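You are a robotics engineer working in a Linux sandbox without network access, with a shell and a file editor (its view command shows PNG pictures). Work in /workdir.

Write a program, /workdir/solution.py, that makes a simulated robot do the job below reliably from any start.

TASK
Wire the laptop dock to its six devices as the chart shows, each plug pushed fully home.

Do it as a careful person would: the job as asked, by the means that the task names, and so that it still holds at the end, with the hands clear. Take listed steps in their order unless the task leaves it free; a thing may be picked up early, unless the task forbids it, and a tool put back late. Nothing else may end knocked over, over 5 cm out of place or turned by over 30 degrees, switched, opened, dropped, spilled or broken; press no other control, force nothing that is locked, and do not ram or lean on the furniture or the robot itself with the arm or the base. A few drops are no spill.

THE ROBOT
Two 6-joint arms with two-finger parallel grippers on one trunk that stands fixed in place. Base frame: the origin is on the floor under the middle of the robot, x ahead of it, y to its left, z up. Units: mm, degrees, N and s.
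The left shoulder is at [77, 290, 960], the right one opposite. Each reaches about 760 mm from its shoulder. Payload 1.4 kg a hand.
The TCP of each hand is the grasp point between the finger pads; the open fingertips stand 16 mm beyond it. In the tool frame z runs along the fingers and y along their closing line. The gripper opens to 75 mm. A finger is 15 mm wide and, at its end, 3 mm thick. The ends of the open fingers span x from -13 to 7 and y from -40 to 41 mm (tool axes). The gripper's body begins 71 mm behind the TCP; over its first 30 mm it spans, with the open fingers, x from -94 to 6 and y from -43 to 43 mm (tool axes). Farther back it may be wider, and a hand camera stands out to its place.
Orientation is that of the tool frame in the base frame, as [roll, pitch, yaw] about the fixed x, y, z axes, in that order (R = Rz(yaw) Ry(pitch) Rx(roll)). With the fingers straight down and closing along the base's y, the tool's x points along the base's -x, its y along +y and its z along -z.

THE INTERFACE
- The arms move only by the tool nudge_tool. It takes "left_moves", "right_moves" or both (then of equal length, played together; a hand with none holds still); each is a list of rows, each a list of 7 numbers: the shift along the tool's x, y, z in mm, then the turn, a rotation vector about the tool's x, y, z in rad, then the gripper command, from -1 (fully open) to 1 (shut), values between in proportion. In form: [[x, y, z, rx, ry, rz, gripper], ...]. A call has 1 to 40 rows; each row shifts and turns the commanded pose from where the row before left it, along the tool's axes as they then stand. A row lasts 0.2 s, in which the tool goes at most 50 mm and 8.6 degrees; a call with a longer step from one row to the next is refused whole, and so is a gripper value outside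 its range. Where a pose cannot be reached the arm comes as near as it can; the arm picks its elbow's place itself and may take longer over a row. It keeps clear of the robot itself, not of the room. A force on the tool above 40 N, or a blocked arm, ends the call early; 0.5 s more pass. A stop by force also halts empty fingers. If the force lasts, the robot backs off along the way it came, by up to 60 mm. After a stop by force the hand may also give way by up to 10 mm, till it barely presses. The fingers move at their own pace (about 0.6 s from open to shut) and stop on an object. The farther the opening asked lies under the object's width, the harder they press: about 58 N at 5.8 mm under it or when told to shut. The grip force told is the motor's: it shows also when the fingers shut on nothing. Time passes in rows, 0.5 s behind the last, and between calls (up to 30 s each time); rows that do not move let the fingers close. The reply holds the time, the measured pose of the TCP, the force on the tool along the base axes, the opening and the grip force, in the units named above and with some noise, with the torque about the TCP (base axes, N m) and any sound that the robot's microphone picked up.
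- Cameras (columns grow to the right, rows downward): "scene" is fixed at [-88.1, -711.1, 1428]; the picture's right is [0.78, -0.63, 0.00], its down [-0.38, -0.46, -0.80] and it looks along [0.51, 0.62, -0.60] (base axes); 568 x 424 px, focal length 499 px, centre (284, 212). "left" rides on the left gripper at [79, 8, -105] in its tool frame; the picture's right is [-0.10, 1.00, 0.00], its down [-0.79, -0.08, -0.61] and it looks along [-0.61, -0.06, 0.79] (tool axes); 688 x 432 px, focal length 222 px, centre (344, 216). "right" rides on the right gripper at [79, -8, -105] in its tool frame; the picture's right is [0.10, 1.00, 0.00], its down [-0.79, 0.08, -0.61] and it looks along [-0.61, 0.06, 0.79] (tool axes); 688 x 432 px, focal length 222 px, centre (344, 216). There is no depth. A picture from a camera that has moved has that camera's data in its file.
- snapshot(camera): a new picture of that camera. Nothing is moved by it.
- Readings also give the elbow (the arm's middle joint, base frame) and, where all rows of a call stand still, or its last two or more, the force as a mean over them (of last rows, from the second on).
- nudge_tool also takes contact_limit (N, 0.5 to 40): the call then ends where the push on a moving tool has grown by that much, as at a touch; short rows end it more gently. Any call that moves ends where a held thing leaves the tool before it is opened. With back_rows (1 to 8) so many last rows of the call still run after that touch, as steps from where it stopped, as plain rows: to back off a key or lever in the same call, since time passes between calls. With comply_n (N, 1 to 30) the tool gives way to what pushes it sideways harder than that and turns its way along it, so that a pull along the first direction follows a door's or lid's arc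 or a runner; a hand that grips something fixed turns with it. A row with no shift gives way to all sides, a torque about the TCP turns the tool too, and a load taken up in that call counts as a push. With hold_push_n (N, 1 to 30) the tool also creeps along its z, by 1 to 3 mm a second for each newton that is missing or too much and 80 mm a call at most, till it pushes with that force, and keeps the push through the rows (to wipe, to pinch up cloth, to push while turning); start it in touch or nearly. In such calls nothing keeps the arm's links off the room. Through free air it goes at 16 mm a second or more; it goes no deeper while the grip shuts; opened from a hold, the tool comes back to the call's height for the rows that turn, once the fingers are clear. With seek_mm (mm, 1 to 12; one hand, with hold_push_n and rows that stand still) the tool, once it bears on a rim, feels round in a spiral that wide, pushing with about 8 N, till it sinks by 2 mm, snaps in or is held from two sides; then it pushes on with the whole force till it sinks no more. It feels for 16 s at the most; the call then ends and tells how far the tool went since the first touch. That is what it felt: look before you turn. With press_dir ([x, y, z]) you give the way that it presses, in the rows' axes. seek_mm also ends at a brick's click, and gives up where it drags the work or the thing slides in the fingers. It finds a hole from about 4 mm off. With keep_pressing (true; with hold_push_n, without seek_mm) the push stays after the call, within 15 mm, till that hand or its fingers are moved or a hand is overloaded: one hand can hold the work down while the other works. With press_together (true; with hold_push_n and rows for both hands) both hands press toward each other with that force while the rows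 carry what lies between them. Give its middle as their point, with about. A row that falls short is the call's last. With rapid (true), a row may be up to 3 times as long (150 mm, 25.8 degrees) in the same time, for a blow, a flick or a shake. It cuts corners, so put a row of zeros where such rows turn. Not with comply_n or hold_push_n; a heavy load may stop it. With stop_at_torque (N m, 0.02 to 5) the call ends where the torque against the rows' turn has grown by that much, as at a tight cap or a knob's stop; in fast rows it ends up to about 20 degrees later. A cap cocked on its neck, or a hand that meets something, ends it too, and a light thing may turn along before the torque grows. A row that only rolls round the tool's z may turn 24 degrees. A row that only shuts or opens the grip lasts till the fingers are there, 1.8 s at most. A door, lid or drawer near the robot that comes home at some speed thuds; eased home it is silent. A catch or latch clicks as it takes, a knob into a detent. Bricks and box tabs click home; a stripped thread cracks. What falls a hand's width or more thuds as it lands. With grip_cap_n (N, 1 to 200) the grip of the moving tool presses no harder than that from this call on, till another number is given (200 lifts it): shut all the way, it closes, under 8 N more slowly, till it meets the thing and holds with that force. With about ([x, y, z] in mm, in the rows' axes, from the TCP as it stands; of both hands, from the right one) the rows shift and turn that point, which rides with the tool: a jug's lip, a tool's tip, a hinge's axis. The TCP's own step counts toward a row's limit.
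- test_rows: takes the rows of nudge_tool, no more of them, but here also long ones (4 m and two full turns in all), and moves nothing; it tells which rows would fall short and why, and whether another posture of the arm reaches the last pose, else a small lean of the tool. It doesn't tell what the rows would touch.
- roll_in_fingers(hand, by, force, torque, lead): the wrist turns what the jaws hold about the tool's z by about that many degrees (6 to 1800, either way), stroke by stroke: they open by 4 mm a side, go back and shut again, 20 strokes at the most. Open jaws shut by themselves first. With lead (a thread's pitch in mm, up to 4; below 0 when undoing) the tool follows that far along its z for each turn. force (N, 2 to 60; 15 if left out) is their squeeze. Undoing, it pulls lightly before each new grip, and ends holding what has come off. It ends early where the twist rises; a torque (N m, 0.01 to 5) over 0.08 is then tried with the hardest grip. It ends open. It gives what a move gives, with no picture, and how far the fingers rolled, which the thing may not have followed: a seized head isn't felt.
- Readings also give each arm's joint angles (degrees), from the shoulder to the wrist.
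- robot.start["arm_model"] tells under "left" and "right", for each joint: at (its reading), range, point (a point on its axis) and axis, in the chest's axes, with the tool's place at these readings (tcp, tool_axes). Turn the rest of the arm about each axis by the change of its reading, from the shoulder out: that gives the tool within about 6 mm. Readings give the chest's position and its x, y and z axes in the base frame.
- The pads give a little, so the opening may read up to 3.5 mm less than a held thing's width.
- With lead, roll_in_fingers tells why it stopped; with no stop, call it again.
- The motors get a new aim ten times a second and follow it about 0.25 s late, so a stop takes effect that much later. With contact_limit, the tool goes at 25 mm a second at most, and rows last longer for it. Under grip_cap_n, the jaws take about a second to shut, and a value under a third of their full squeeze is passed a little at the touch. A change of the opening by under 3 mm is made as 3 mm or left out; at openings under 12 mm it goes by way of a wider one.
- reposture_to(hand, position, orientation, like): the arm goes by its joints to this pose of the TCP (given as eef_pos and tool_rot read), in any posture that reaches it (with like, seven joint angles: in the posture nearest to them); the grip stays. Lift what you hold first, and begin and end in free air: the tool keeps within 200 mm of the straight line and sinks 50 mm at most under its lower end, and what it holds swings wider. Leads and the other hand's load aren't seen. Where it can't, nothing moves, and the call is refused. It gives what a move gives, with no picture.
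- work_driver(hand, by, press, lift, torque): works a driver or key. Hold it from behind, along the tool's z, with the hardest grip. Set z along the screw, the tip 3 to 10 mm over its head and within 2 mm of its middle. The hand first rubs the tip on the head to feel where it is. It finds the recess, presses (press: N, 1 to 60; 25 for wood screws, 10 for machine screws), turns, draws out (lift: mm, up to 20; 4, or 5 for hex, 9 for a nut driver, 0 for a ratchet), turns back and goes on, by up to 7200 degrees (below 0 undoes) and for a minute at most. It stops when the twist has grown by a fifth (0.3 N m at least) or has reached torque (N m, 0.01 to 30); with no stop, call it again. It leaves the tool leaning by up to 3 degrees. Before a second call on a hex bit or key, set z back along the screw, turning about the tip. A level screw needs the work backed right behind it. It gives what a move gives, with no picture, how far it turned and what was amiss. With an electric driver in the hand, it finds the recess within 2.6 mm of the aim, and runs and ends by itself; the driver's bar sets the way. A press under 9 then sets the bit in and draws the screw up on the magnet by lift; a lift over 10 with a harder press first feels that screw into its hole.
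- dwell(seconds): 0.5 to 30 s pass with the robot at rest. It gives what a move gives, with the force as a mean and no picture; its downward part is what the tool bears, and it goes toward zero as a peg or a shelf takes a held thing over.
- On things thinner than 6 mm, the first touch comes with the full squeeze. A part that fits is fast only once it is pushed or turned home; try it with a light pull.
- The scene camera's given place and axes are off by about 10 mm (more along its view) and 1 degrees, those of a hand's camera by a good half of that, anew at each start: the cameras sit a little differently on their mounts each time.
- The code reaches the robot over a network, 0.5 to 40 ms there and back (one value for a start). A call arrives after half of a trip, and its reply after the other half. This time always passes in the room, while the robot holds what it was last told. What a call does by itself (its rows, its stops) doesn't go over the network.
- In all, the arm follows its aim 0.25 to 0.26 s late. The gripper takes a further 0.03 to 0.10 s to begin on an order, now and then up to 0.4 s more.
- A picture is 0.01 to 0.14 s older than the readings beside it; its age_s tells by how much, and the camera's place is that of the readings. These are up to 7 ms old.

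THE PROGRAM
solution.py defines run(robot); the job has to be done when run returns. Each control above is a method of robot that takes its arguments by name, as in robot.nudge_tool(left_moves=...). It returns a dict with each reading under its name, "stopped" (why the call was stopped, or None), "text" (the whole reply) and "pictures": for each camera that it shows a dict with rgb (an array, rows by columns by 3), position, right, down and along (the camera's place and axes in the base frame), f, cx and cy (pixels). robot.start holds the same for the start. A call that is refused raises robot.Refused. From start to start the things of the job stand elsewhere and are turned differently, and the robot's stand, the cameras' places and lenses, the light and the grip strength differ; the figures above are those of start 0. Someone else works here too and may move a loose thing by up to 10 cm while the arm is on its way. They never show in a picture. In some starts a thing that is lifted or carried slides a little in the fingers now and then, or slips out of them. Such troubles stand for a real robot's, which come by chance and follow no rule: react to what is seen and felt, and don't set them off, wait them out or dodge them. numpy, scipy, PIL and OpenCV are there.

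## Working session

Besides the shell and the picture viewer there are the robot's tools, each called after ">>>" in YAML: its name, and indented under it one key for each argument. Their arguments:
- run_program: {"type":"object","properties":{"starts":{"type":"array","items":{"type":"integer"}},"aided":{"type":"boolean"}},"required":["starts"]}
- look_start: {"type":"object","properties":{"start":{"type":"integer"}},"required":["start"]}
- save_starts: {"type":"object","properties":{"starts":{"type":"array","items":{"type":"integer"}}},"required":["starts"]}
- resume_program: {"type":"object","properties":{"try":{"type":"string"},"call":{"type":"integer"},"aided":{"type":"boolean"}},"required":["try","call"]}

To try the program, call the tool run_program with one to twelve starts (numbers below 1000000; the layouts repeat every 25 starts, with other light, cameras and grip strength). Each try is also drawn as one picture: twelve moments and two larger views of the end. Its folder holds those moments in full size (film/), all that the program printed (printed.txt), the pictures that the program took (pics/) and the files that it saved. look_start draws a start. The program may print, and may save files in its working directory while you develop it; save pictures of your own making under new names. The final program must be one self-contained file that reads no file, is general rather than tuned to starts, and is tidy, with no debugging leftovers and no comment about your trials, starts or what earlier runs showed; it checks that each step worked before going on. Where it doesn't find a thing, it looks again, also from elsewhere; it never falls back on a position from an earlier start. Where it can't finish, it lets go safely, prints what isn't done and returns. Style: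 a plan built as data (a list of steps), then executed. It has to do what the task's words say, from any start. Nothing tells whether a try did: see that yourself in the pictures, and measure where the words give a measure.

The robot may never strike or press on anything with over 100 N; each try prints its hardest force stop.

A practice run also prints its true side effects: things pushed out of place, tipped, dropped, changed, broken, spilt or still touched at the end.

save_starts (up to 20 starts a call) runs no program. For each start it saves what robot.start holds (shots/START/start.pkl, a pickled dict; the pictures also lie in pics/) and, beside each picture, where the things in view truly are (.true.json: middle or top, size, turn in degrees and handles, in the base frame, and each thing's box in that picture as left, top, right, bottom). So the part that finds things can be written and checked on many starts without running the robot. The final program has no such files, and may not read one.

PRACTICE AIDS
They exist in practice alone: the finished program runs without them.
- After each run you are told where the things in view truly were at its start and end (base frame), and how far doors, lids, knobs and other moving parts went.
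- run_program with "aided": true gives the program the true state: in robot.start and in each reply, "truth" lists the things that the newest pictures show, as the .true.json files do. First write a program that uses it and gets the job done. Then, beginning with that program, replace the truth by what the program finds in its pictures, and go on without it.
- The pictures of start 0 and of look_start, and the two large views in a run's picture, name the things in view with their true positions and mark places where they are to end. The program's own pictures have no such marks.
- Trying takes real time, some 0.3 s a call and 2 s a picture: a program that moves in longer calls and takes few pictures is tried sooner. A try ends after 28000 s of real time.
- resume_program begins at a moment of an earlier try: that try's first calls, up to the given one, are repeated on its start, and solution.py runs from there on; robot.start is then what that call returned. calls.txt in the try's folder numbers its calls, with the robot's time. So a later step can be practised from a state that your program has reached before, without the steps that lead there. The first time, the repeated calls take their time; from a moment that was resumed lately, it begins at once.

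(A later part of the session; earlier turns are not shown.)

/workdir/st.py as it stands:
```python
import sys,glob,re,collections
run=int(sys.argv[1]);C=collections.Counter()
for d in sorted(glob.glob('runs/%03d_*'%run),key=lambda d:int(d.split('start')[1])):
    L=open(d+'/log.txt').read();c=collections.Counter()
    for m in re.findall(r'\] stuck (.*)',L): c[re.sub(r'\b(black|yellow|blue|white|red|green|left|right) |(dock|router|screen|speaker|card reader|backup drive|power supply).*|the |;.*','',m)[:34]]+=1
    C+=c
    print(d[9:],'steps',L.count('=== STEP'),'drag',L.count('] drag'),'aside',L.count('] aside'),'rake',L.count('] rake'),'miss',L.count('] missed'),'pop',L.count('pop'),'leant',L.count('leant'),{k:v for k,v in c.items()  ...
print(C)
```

>>> run_program:
  starts: [69,72,50,53,57,73,56,74,51,55,59,60]

```text
start 69: the program ran to its end; ended at 1231 s after 898 calls; force stops 0; side effects: none; picture: runs/040_start69/film.png
truly, at the start (base frame, mm): black lead middle [286.0, 27.0, 743.0]; black plug middle [251.0, 209.0, 745.0], turned 10.0 degrees; black plug middle [325.0, -155.0, 745.0], turned -169.0 degrees; yellow lead middle [382.0, -392.0, 744.0]; yellow plug middle [399.0, -203.0, 746.0], turned -5.0 degrees; yellow plug middle [367.0, -582.0, 746.0], turned 175.0 degrees; blue lead middle [380.0, 95.0, 743.0]; blue plug middle [380.0, 282.0, 744.0], turned 0.0 degrees; blue plug middle [380.0, -92.0, 744.0], turned 180.0 degrees; white lead middle [372.0, -341.0, 744.0]; white plug middle [382.0, -155.0, 744.0], turned -4.0 degrees; white plug middle [359.0, -526.0, 744.0], turned 172.0 degrees; red lead middle [290.0, 98.0, 744.0]; red plug middle [302.0, 284.0, 745.0], turned -2.0 degrees; red plug middle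 [252.0, -82.0, 746.0], turned 165.0 degrees; green lead middle [328.0, -345.0, 743.0]
truly, at the end (base frame, mm): black lead middle [368.0, 94.0, 766.0]; black plug middle [446.0, 225.0, 771.0], turned -90.0 degrees; black plug middle [446.0, -18.0, 771.0], turned -90.0 degrees; yellow lead middle [367.0, 38.0, 767.0]; yellow plug middle [449.0, 142.0, 771.0], turned -91.0 degrees; yellow plug middle [449.0, -63.0, 771.0], turned -90.0 degrees; blue lead middle [364.0, 0.0, 757.0]; blue plug middle [447.0, 55.0, 771.0], turned -91.0 degrees; blue plug middle [447.0, -108.0, 771.0], turned -90.0 degrees; white lead middle [357.0, -211.0, 753.0]; white plug middle [446.0, -153.0, 771.0], turned -87.0 degrees; white plug middle [445.0, -314.0, 771.0], turned -94.0 degrees; red lead middle [361.0, -286.0, 758.0]; red plug middle [446.0, -198.0, 771.0], turned -90.0 degrees; red plug middle [445.0, -400.0, 771.0], turned -91.0 degrees; green lead middle [375.0, -373.0, 758.0]

start 72: the program ran to its end; ended at 939 s after 674 calls; force stops 2, the hardest at 40 N; side effects: none; picture: runs/040_start72/film.png
truly, at the start (base frame, mm): black lead middle [324.0, 163.0, 743.0]; black plug middle [369.0, 344.0, 745.0], turned -14.0 degrees; black plug middle [279.0, -17.0, 745.0], turned 166.0 degrees; yellow lead middle [419.0, -290.0, 743.0]; yellow plug middle [420.0, -102.0, 746.0], turned -4.0 degrees; yellow plug middle [422.0, -479.0, 746.0], turned -179.0 degrees; blue lead middle [386.0, 156.0, 744.0]; blue plug middle [404.0, 340.0, 744.0], turned -7.0 degrees; blue plug middle [369.0, -29.0, 744.0], turned 173.0 degrees; white lead middle [403.0, -361.0, 744.0]; white plug middle [433.0, -180.0, 744.0], turned -11.0 degrees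; white plug middle [382.0, -546.0, 744.0], turned 173.0 degrees; red lead middle [362.0, 65.0, 743.0]; red plug middle [420.0, 241.0, 745.0], turned -13.0 degrees; red plug middle [303.0, -111.0, 745.0], turned 162.0 degrees; green lead middle [338.0, -393.0, 743.0]
truly, at the end (base frame, mm): black lead middle [365.0, 155.0, 756.0]; black plug middle [446.0, 275.0, 771.0], turned -90.0 degrees; black plug middle [445.0, 33.0, 771.0], turned -91.0 degrees; yellow lead middle [359.0, 79.0, 757.0]; yellow plug middle [449.0, 192.0, 771.0], turned -89.0 degrees; yellow plug middle [449.0, -13.0, 771.0], turned -90.0 degrees; blue lead middle [371.0, 55.0, 757.0]; blue plug middle [447.0, 105.0, 771.0], turned -91.0 degrees; blue plug middle [447.0, -58.0, 771.0], turned -90.0 degrees; white lead middle [352.0, -177.0, 756.0]; white plug middle [447.0, -103.0, 771.0], turned -90.0 degrees; white plug middle [447.0, -265.0, 771.0], turned -90.0 degrees; red lead middle [357.0, -243.0, 755.0]; red plug middle [445.0, -148.0, 771.0], turned -89.0 degrees; red plug middle [446.0, -350.0, 771.0], turned -90.0 degrees; green lead middle [368.0, -311.0, 755.0]

start 50: the program ran to its end; ended at 1163 s after 823 calls; force stops 0; side effects: none; picture: runs/040_start50/film.png
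truly, at the start (base frame, mm): black lead middle [385.0, 78.0, 743.0]; black plug middle [402.0, 264.0, 745.0], turned -5.0 degrees; black plug middle [367.0, -107.0, 745.0], turned 175.0 degrees; yellow lead middle [457.0, -241.0, 744.0]; yellow plug middle [511.0, -61.0, 746.0], turned -17.0 degrees; yellow plug middle [403.0, -422.0, 746.0], turned 164.0 degrees; blue lead middle [471.0, 129.0, 743.0]; blue plug middle [477.0, 316.0, 744.0], turned -2.0 degrees; blue plug middle [464.0, -58.0, 744.0], turned 178.0 degrees; white lead middle [498.0, -359.0, 743.0]; white plug middle [528.0, -175.0, 744.0], turned -9.0 degrees; white plug middle [469.0, -544.0, 744.0], turned 171.0 degrees; red lead middle [464.0, 212.0, 747.0]; red plug middle [499.0, 394.0, 745.0], turned -9.0 degrees; red plug middle [440.0, 27.0, 745.0], turned 171.0 degrees; green lead middle [436.0, -305.0, 743.0]
truly, at the end (base frame, mm): black lead middle [467.0, 158.0, 759.0]; black plug middle [546.0, 275.0, 771.0], turned -90.0 degrees; black plug middle [546.0, 32.0, 771.0], turned -90.0 degrees; yellow lead middle [458.0, 93.0, 755.0]; yellow plug middle [550.0, 192.0, 771.0], turned -90.0 degrees; yellow plug middle [549.0, -13.0, 771.0], turned -90.0 degrees; blue lead middle [466.0, 19.0, 760.0]; blue plug middle [547.0, 104.0, 771.0], turned -89.0 degrees; blue plug middle [547.0, -58.0, 771.0], turned -89.0 degrees; white lead middle [480.0, -145.0, 771.0]; white plug middle [546.0, -101.0, 771.0], turned -99.0 degrees; white plug middle [547.0, -265.0, 771.0], turned -90.0 degrees; red lead middle [459.0, -236.0, 758.0]; red plug middle [546.0, -148.0, 771.0], turned -90.0 degrees; red plug middle [546.0, -350.0, 771.0], turned -91.0 degrees; green lead middle [467.0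, -306.0, 756.0]

start 53: the program ran to its end; ended at 1087 s after 757 calls; force stops 0; side effects: none; picture: runs/040_start53/film.png
truly, at the start (base frame, mm): black lead middle [431.0, 98.0, 744.0]; black plug middle [472.0, 281.0, 745.0], turned -11.0 degrees; black plug middle [372.0, -78.0, 745.0], turned 159.0 degrees; yellow lead middle [462.0, -441.0, 746.0]; yellow plug middle [444.0, -255.0, 746.0], turned 5.0 degrees; yellow plug middle [480.0, -627.0, 746.0], turned -177.0 degrees; blue lead middle [509.0, -11.0, 743.0]; blue plug middle [479.0, 174.0, 744.0], turned 9.0 degrees; blue plug middle [538.0, -195.0, 744.0], turned -171.0 degrees; white lead middle [460.0, -382.0, 744.0]; white plug middle [460.0, -197.0, 744.0], turned 0.0 degrees; white plug middle [448.0, -565.0, 744.0], turned 174.0 degrees; red lead middle [409.0, 48.0, 743.0]; red plug middle [404.0, 234.0, 745.0], turned 1.0 degrees; red plug middle [413.0, -138.0, 745.0], turned -179.0 degrees; green lead middle [469.0, -491.0, 747.0]
truly, at the end (base frame, mm): black lead middle [481.0, 44.0, 754.0]; black plug middle [546.0, 175.0, 771.0], turned 89.0 degrees; black plug middle [546.0, -67.0, 771.0], turned -90.0 degrees; yellow lead middle [462.0, -13.0, 757.0]; yellow plug middle [549.0, 92.0, 771.0], turned -91.0 degrees; yellow plug middle [549.0, -112.0, 771.0], turned -90.0 degrees; blue lead middle [480.0, -78.0, 764.0]; blue plug middle [547.0, 5.0, 771.0], turned -90.0 degrees; blue plug middle [547.0, -158.0, 771.0], turned -90.0 degrees; white lead middle [454.0, -296.0, 756.0]; white plug middle [546.0, -202.0, 771.0], turned 89.0 degrees; white plug middle [546.0, -365.0, 771.0], turned 90.0 degrees; red lead middle [462.0, -337.0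, 762.0]; red plug middle [546.0, -247.0, 771.0], turned -90.0 degrees; red plug middle [546.0, -450.0, 771.0], turned -89.0 degrees; green lead middle [468.0, -406.0, 761.0]

start 57: the program ran to its end; ended at 1201 s after 875 calls; force stops 0; side effects: none; picture: runs/040_start57/film.png
truly, at the start (base frame, mm): black lead middle [340.0, 217.0, 743.0]; black plug middle [318.0, 403.0, 745.0], turned 7.0 degrees; black plug middle [361.0, 33.0, 745.0], turned -173.0 degrees; yellow lead middle [434.0, -343.0, 743.0]; yellow plug middle [429.0, -153.0, 746.0], turned 10.0 degrees; yellow plug middle [403.0, -529.0, 746.0], turned 168.0 degrees; blue lead middle [445.0, 87.0, 743.0]; blue plug middle [417.0, 271.0, 744.0], turned 9.0 degrees; blue plug middle [462.0, -98.0, 744.0], turned -179.0 degrees; white lead middle [494.0, -188.0, 743.0]; white plug middle [500.0, -1.0, 744.0], turned 1.0 degrees; white plug middle [486.0, -375.0, 744.0], turned 179.0 degrees; red lead middle [384.0, 137.0, 743.0]; red plug middle [393.0, 323.0, 745.0], turned -3.0 degrees; red plug middle [375.0, -49.0, 745.0], turned 177.0 degrees; green lead middle [330.0, -311.0, 743.0]
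truly, at the end (base frame, mm): black lead middle [416.0, 158.0, 764.0]; black plug middle [496.0, 275.0, 772.0], turned -90.0 degrees; black plug middle [496.0, 33.0, 771.0], turned -91.0 degrees; yellow lead middle [409.0, 91.0, 755.0]; yellow plug middle [499.0, 192.0, 771.0], turned -90.0 degrees; yellow plug middle [499.0, -13.0, 771.0], turned -90.0 degrees; blue lead middle [403.0, 35.0, 755.0]; blue plug middle [497.0, 105.0, 771.0], turned -90.0 degrees; blue plug middle [497.0, -58.0, 771.0], turned -90.0 degrees; white lead middle [433.0, -182.0, 755.0]; white plug middle [497.0, -102.0, 771.0], turned -90.0 degrees; white plug middle [495.0, -266.0, 771.0], turned -86.0 degrees; red lead middle [407.0, -240.0, 756.0]; red plug middle [496.0, -148.0, 771.0], turned -90.0 degrees; red plug middle [495.0, -350.0, 771.0], turned -91.0 degrees; green lead middle [418.0, -310.0, 756.0]

start 73: the program ran to its end; ended at 1243 s after 858 calls; force stops 0; side effects: none; picture: runs/040_start73/film.png
truly, at the start (base frame, mm): black lead middle [482.0, 153.0, 743.0]; black plug middle [486.0, 339.0, 745.0], turned 4.0 degrees; black plug middle [511.0, -33.0, 745.0], turned -176.0 degrees; yellow lead middle [468.0, -415.0, 743.0]; yellow plug middle [430.0, -230.0, 746.0], turned 12.0 degrees; yellow plug middle [506.0, -601.0, 746.0], turned -168.0 degrees; blue lead middle [516.0, -72.0, 743.0]; blue plug middle [509.0, 115.0, 744.0], turned 2.0 degrees; blue plug middle [523.0, -259.0, 744.0], turned -178.0 degrees; white lead middle [521.0, -319.0, 743.0]; white plug middle [531.0, -506.0, 744.0], turned -177.0 degrees; red lead middle [384.0, 16.0, 743.0]; red plug middle [411.0, 201.0, 745.0], turned -8.0 degrees; red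 plug middle [358.0, -168.0, 745.0], turned 172.0 degrees; green lead middle [378.0, -464.0, 743.0]; green plug middle [392.0, -275.0, 745.0], turned -4.0 degrees
truly, at the end (base frame, mm): black lead middle [465.0, 52.0, 757.0]; black plug middle [546.0, 175.0, 771.0], turned -89.0 degrees; black plug middle [545.0, -68.0, 771.0], turned -90.0 degrees; yellow lead middle [464.0, 1.0, 756.0]; yellow plug middle [549.0, 92.0, 771.0], turned -90.0 degrees; yellow plug middle [549.0, -112.0, 771.0], turned -91.0 degrees; blue lead middle [477.0, -42.0, 754.0]; blue plug middle [546.0, 6.0, 771.0], turned -94.0 degrees; blue plug middle [547.0, -157.0, 771.0], turned -91.0 degrees; white lead middle [462.0, -287.0, 758.0]; white plug middle [546.0, -203.0, 772.0], turned -90.0 degrees; white plug middle [547.0, -365.0, 771.0], turned -89.0 degrees; red lead middle [458.0, -341.0, 756.0]; red plug middle [546.0, -248.0, 771.0], turned -90.0 degrees; red plug middle [546.0, -450.0, 771.0], turned -90.0 degrees; green lead middle [468.0, -410.0, 755.0]

start 56: the program ran to its end; ended at 897 s after 650 calls; force stops 0; side effects: none; picture: runs/040_start56/film.png
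truly, at the start (base frame, mm): black lead middle [418.0, 172.0, 748.0]; black plug middle [438.0, 356.0, 746.0], turned -5.0 degrees; black plug middle [406.0, -15.0, 745.0], turned 176.0 degrees; yellow lead middle [481.0, -270.0, 743.0]; yellow plug middle [490.0, -81.0, 746.0], turned -3.0 degrees; yellow plug middle [472.0, -460.0, 746.0], turned 177.0 degrees; blue lead middle [448.0, 114.0, 743.0]; blue plug middle [439.0, 302.0, 744.0], turned 3.0 degrees; blue plug middle [454.0, -72.0, 744.0], turned -178.0 degrees; white lead middle [447.0, -377.0, 743.0]; white plug middle [439.0, -190.0, 744.0], turned 3.0 degrees; white plug middle [459.0, -563.0, 744.0], turned -176.0 degrees; red lead middle [396.0, 57.0, 743.0]; red plug middle [462.0, 230.0, 746.0], turned -22.0 degrees; red plug middle [333.0, -117.0, 745.0], turned 160.0 degrees; green lead middle [347.0, -331.0, 743.0]
truly, at the end (base frame, mm): black lead middle [417.0, 108.0, 762.0]; black plug middle [496.0, 225.0, 771.0], turned -90.0 degrees; black plug middle [496.0, -18.0, 771.0], turned -90.0 degrees; yellow lead middle [409.0, 48.0, 759.0]; yellow plug middle [499.0, 142.0, 771.0], turned -90.0 degrees; yellow plug middle [499.0, -63.0, 771.0], turned -91.0 degrees; blue lead middle [414.0, 0.0, 758.0]; blue plug middle [497.0, 55.0, 772.0], turned -91.0 degrees; blue plug middle [497.0, -107.0, 771.0], turned -91.0 degrees; white lead middle [402.0, -230.0, 756.0]; white plug middle [497.0, -152.0, 771.0], turned -90.0 degrees; white plug middle [496.0, -316.0, 771.0], turned -89.0 degrees; red lead middle [409.0, -284.0, 755.0]; red plug middle [496.0, -198.0, 771.0], turned -90.0 degrees; red plug middle [495.0, -400.0, 771.0], turned -91.0 degrees; green lead middle [417.0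, -360.0, 760.0]

start 74: the program ran to its end; ended at 1092 s after 774 calls; force stops 0; side effects: none; picture: runs/040_start74/film.png
truly, at the start (base frame, mm): black lead middle [322.0, 92.0, 743.0]; black plug middle [304.0, 278.0, 745.0], turned 5.0 degrees; black plug middle [339.0, -93.0, 745.0], turned -175.0 degrees; yellow lead middle [407.0, -362.0, 743.0]; yellow plug middle [404.0, -172.0, 746.0], turned 1.0 degrees; yellow plug middle [410.0, -551.0, 746.0], turned -179.0 degrees; blue lead middle [424.0, 48.0, 743.0]; blue plug middle [416.0, 235.0, 744.0], turned 8.0 degrees; blue plug middle [465.0, -136.0, 744.0], turned -172.0 degrees; white lead middle [469.0, -370.0, 743.0]; white plug middle [495.0, -185.0, 744.0], turned -8.0 degrees; white plug middle [443.0, -554.0, 744.0], turned 172.0 degrees; red lead middle [424.0, 152.0, 743.0]; red plug middle [391.0, 335.0, 745.0], turned 10.0 degrees; red plug middle [457.0, -31.0, 745.0], turned -170.0 degrees; green lead middle [336.0, -338.0, 743.0]
truly, at the end (base frame, mm): black lead middle [419.0, 109.0, 757.0]; black plug middle [496.0, 225.0, 771.0], turned -90.0 degrees; black plug middle [496.0, -18.0, 771.0], turned -90.0 degrees; yellow lead middle [411.0, 47.0, 756.0]; yellow plug middle [499.0, 142.0, 771.0], turned -90.0 degrees; yellow plug middle [499.0, -63.0, 771.0], turned -90.0 degrees; blue lead middle [415.0, 12.0, 759.0]; blue plug middle [497.0, 55.0, 771.0], turned -90.0 degrees; blue plug middle [496.0, -107.0, 771.0], turned -94.0 degrees; white lead middle [458.0, -249.0, 753.0]; white plug middle [496.0, -153.0, 771.0], turned -91.0 degrees; white plug middle [497.0, -315.0, 771.0], turned -89.0 degrees; red lead middle [426.0, -290.0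, 758.0]; red plug middle [496.0, -198.0, 771.0], turned -90.0 degrees; red plug middle [495.0, -400.0, 771.0], turned -90.0 degrees; green lead middle [417.0, -360.0, 757.0]

start 51: the program ran to its end; ended at 969 s after 694 calls; force stops 0; side effects: none; picture: runs/040_start51/film.png
truly, at the start (base frame, mm): black lead middle [439.0, 255.0, 743.0]; black plug middle [380.0, 431.0, 745.0], turned 18.0 degrees; black plug middle [497.0, 78.0, 745.0], turned -162.0 degrees; yellow lead middle [379.0, -366.0, 743.0]; yellow plug middle [379.0, -177.0, 746.0], turned 0.0 degrees; yellow plug middle [379.0, -556.0, 746.0], turned -180.0 degrees; blue lead middle [431.0, 110.0, 743.0]; blue plug middle [431.0, 297.0, 745.0], turned 0.0 degrees; blue plug middle [430.0, -77.0, 744.0], turned 180.0 degrees; white lead middle [420.0, -338.0, 743.0]; white plug middle [419.0, -151.0, 744.0], turned 0.0 degrees; white plug middle [421.0, -525.0, 744.0], turned -180.0 degrees; red lead middle [329.0, 136.0, 743.0]; red plug middle [348.0, 321.0, 745.0], turned -6.0 degrees; red plug middle [310.0, -49.0, 745.0], turned 174.0 degrees; green lead middle [334.0, -335.0, 743.0]
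truly, at the end (base frame, mm): black lead middle [423.0, 159.0, 754.0]; black plug middle [496.0, 275.0, 771.0], turned -90.0 degrees; black plug middle [496.0, 32.0, 771.0], turned -90.0 degrees; yellow lead middle [408.0, 95.0, 755.0]; yellow plug middle [499.0, 192.0, 771.0], turned -90.0 degrees; yellow plug middle [499.0, -13.0, 771.0], turned -91.0 degrees; blue lead middle [403.0, 40.0, 756.0]; blue plug middle [497.0, 105.0, 771.0], turned -90.0 degrees; blue plug middle [496.0, -57.0, 771.0], turned -92.0 degrees; white lead middle [405.0, -179.0, 754.0]; white plug middle [496.0, -102.0, 771.0], turned -92.0 degrees; white plug middle [496.0, -265.0, 771.0], turned -90.0 degrees; red lead middle [407.0, -242.0, 757.0]; red plug middle [496.0, -148.0, 771.0], turned -90.0 degrees; red plug middle [496.0, -350.0, 771.0], turned -90.0 degrees; green lead middle [418.0, -309.0, 757.0]

start 55: the program ran to its end; ended at 1306 s after 944 calls; force stops 0; side effects: none; picture: runs/040_start55/film.png
truly, at the start (base frame, mm): black lead middle [323.0, 179.0, 743.0]; black plug middle [355.0, 363.0, 745.0], turned -10.0 degrees; black plug middle [290.0, -4.0, 745.0], turned 170.0 degrees; yellow lead middle [372.0, -353.0, 743.0]; yellow plug middle [397.0, -165.0, 746.0], turned -8.0 degrees; yellow plug middle [347.0, -541.0, 746.0], turned 172.0 degrees; blue lead middle [380.0, 94.0, 743.0]; blue plug middle [380.0, 281.0, 744.0], turned 0.0 degrees; blue plug middle [378.0, -92.0, 745.0], turned 179.0 degrees; white lead middle [423.0, -286.0, 743.0]; white plug middle [418.0, -100.0, 744.0], turned 2.0 degrees; white plug middle [428.0, -473.0, 744.0], turned -178.0 degrees; red lead middle [386.0, 16.0, 744.0]; red plug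 middle [433.0, 196.0, 745.0], turned -14.0 degrees; red plug middle [337.0, -163.0, 745.0], turned 165.0 degrees; green lead middle [272.0, -384.0, 743.0]
truly, at the end (base frame, mm): black lead middle [366.0, 107.0, 763.0]; black plug middle [446.0, 225.0, 772.0], turned -90.0 degrees; black plug middle [446.0, -18.0, 771.0], turned -90.0 degrees; yellow lead middle [414.0, 28.0, 762.0]; yellow plug middle [449.0, 142.0, 771.0], turned -91.0 degrees; yellow plug middle [449.0, -63.0, 771.0], turned -91.0 degrees; blue lead middle [355.0, -9.0, 758.0]; blue plug middle [446.0, 56.0, 771.0], turned -93.0 degrees; blue plug middle [447.0, -108.0, 772.0], turned -90.0 degrees; white lead middle [357.0, -215.0, 758.0]; white plug middle [446.0, -151.0, 771.0], turned -97.0 degrees; white plug middle [446.0, -315.0, 772.0], turned -90.0 degrees; red lead middle [365.0, -280.0, 755.0]; red plug middle [446.0, -198.0, 771.0], turned -90.0 degrees; red plug middle [446.0, -400.0, 771.0], turned -91.0 degrees; green lead middle [376.0, -347.0, 758.0]

start 59: the program ran to its end; ended at 1394 s after 1008 calls; force stops 1, the hardest at 40 N; side effects: none; picture: runs/040_start59/film.png
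truly, at the start (base frame, mm): black lead middle [248.0, 71.0, 748.0]; black plug middle [255.0, 257.0, 745.0], turned 2.0 degrees; black plug middle [268.0, -115.0, 745.0], turned -178.0 degrees; yellow lead middle [349.0, -304.0, 743.0]; yellow plug middle [345.0, -115.0, 746.0], turned 1.0 degrees; yellow plug middle [353.0, -494.0, 746.0], turned -179.0 degrees; blue lead middle [408.0, 201.0, 743.0]; blue plug middle [475.0, 374.0, 744.0], turned -19.0 degrees; blue plug middle [356.0, 20.0, 744.0], turned 161.0 degrees; white lead middle [376.0, -248.0, 745.0]; white plug middle [417.0, -74.0, 744.0], turned -21.0 degrees; white plug middle [289.0, -385.0, 744.0], turned 117.0 degrees; red lead middle [291.0, 146.0, 743.0]; red plug middle [320.0, 330.0, 745.0], turned -9.0 degrees; red plug middle [261.0, -38.0, 745.0], turned 171.0 degrees; green lead middle [396.0, -329.0, 745.0]
truly, at the end (base frame, mm): black lead middle [369.0, 154.0, 762.0]; black plug middle [446.0, 275.0, 771.0], turned -89.0 degrees; black plug middle [445.0, 32.0, 772.0], turned -90.0 degrees; yellow lead middle [426.0, 57.0, 798.0]; yellow plug middle [449.0, 191.0, 771.0], turned -88.0 degrees; yellow plug middle [449.0, -13.0, 771.0], turned 90.0 degrees; blue lead middle [354.0, 39.0, 755.0]; blue plug middle [447.0, 105.0, 771.0], turned -89.0 degrees; blue plug middle [447.0, -58.0, 771.0], turned -90.0 degrees; white lead middle [370.0, -202.0, 765.0]; white plug middle [447.0, -103.0, 771.0], turned -89.0 degrees; white plug middle [446.0, -265.0, 771.0], turned -93.0 degrees; red lead middle [356.0, -241.0, 764.0]; red plug middle [446.0, -148.0, 771.0], turned -90.0 degrees; red plug middle [445.0, -350.0, 771.0], turned -91.0 degrees; green lead middle [368.0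, -310.0, 758.0]

start 60: the program ran to its end; ended at 1800 s after 1278 calls; force stops 1, the hardest at 40 N; side effects: none; picture: runs/040_start60/film.png
truly, at the start (base frame, mm): black lead middle [377.0, 265.0, 743.0]; black plug middle [359.0, 450.0, 745.0], turned 6.0 degrees; black plug middle [395.0, 80.0, 745.0], turned -174.0 degrees; yellow lead middle [497.0, -271.0, 744.0]; yellow plug middle [505.0, -95.0, 746.0], turned -19.0 degrees; yellow plug middle [532.0, -453.0, 746.0], turned -175.0 degrees; blue lead middle [511.0, 273.0, 743.0]; blue plug middle [536.0, 458.0, 744.0], turned -8.0 degrees; blue plug middle [486.0, 87.0, 744.0], turned 172.0 degrees; white lead middle [496.0, -205.0, 744.0]; white plug middle [477.0, -20.0, 744.0], turned 4.0 degrees; white plug middle [526.0, -390.0, 749.0], turned -170.0 degrees; red lead middle [442.0, 229.0, 743.0]; red plug middle [436.0, 415.0, 745.0], turned 2.0 degrees; red plug middle [447.0, 44.0, 745.0], turned -178.0 degrees; green lead middle [400.0, -221.0, 743.0]
truly, at the end (base frame, mm): black lead middle [468.0, 266.0, 759.0]; black plug middle [546.0, 375.0, 771.0], turned -89.0 degrees; black plug middle [546.0, 133.0, 772.0], turned -91.0 degrees; yellow lead middle [485.0, 152.0, 763.0]; yellow plug middle [549.0, 292.0, 771.0], turned -88.0 degrees; yellow plug middle [549.0, 87.0, 771.0], turned -89.0 degrees; blue lead middle [475.0, 156.0, 752.0]; blue plug middle [547.0, 205.0, 771.0], turned -91.0 degrees; blue plug middle [547.0, 42.0, 771.0], turned -89.0 degrees; white lead middle [464.0, -62.0, 752.0]; white plug middle [546.0, -2.0, 770.0], turned -91.0 degrees; white plug middle [547.0, -165.0, 771.0], turned -92.0 degrees; red lead middle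 [474.0, -145.0, 774.0]; red plug middle [546.0, -47.0, 772.0], turned -90.0 degrees; red plug middle [546.0, -250.0, 771.0], turned 89.0 degrees; green lead middle [471.0, -205.0, 756.0]
```

```bash
cd /workdir && ls && python3 st.py 40 2>&1 | tail -80
```

```text
ba.pkl
ba.py
ba2.pkl
ba2.py
base.py
board.py
build.py
core.py
dev.py
dl.py
dl2.py
e1.py
e10.py
e11.py
e12.py
e13.py
e14.py
e15.py
e16.py
e17.py
e18.py
e19.py
e2.py
e20.py
e21.py
e22.py
e23.py
e3.py
e4.py
e5.py
e6.py
e7.py
e8.py
e9.py
f1.py
f2.py
f3.py
fg.pkl
fg.py
k1.py
k2.py
kin.py
mont.py
pics
pl1.py
pl2.py
q1.py
runs
s1.py
s10.py
s11.py
s12.py
s13.py
s14.py
s15.py
s2.py
s3.py
s4.py
s5.py
s6.py
s7.py
s8.py
s9.py
shots
sl.py
solution.py
sq.sh
src
src_019
src_021
src_031
st.py
start0
survey.pkl
t1.py
t2.py
t3.py
t4.py
t5.py
u1.py
u2.py
u3.py
u4.py
u5.py
u6.py
u7.py
u8.py
v
vis0.py
vis1.py
w1.py
w2.py
w3.py
w4.py
w5.py
w6.py
w7.py
x1.py
x2.py
x3.py
x4.py
x5.py
xdev.py
y1.py
y2.py
y3.py
start50 steps 24 drag 7 aside 4 rake 0 miss 1 pop 0 leant 0 {}
start51 steps 19 drag 4 aside 2 rake 1 miss 0 pop 0 leant 0 {"fingers didn't close on cable alon": 3}
start53 steps 21 drag 4 aside 5 rake 0 miss 3 pop 0 leant 0 {"plug doesn't lie as it seemed to": 1}
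start55 steps 27 drag 10 aside 2 rake 0 miss 3 pop 0 leant 0 {'plug lies on its side': 1, "fingers didn't close on cable alon": 1}
start56 steps 17 drag 3 aside 2 rake 0 miss 1 pop 0 leant 0 {}
start57 steps 26 drag 6 aside 2 rake 3 miss 2 pop 0 leant 0 {}
start59 steps 28 drag 8 aside 2 rake 0 miss 0 pop 1 leant 0 {"fingers didn't close on cable alon": 1, 'stopped in row 7 (hand): force on ': 1, "fingers didn't close on plug alone": 3, 'plug lies on its side': 2}
start60 steps 36 drag 10 aside 5 rake 0 miss 1 pop 1 leant 0 {'stopped in row 15 (hand): arm was ': 1, 'stopped in row 17 (hand): arm was ': 1, "plug doesn't lie as it seemed to": 3, 'plug lies on its side': 2, "fingers didn't close on cable alon": 1}
start69 steps 25 drag 7 aside 4 rake 0 miss 1 pop 0 leant 0 {"fingers didn't close on plug alone": 1, "plug doesn't lie as it seemed to": 1}
start72 steps 18 drag 3 aside 2 rake 0 miss 2 pop 0 leant 0 {'stopped in row 7 (hand): force on ': 2}
start73 steps 24 drag 6 aside 2 rake 1 miss 2 pop 0 leant 0 {'plug lies on its side': 1, 'no good hold on plug was found': 1}
start74 steps 21 drag 3 aside 3 rake 2 miss 1 pop 0 leant 0 {}
Counter({"plug didn't snap into ": 7, "fingers didn't close on cable alon": 6, 'plug lies on its side': 6, "plug doesn't lie as it seemed to": 5, "fingers didn't close on plug alone": 4, 'stopped in row 7 (hand): force on ': 3, 'stopped in row 15 (hand): arm was ': 1, 'stopped in row 17 (hand): arm was ': 1, 'no good hold on plug was found': 1})
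```

```bash
cd /workdir && cat build.py && wc -l src/*.py
```

```text
import sys,glob,re
src=''.join(open(f).read() for f in sorted(glob.glob('/workdir/src/*.py')))
src=re.sub(r'\n{4,}','\n\n\n',src)
open('/workdir/core.py','w').write(src.rstrip()+'\n')
if len(sys.argv)==1:
    src=src.replace('def log(*a):\n    pass\n\n\n','')
    src=''.join(l for l in src.splitlines(True) if not l.lstrip().startswith('log(') and not l.rstrip().endswith('# dev'))
open('/workdir/solution.py','w').write(src.rstrip()+'\n'+''.join('\n\n'+open(f).read() for f in sys.argv[1:]))
  272 src/a_geometry.py
  310 src/b_view.py
  130 src/b_wires.py
  319 src/c_arm.py
  629 src/d_job.py
 1660 total
```

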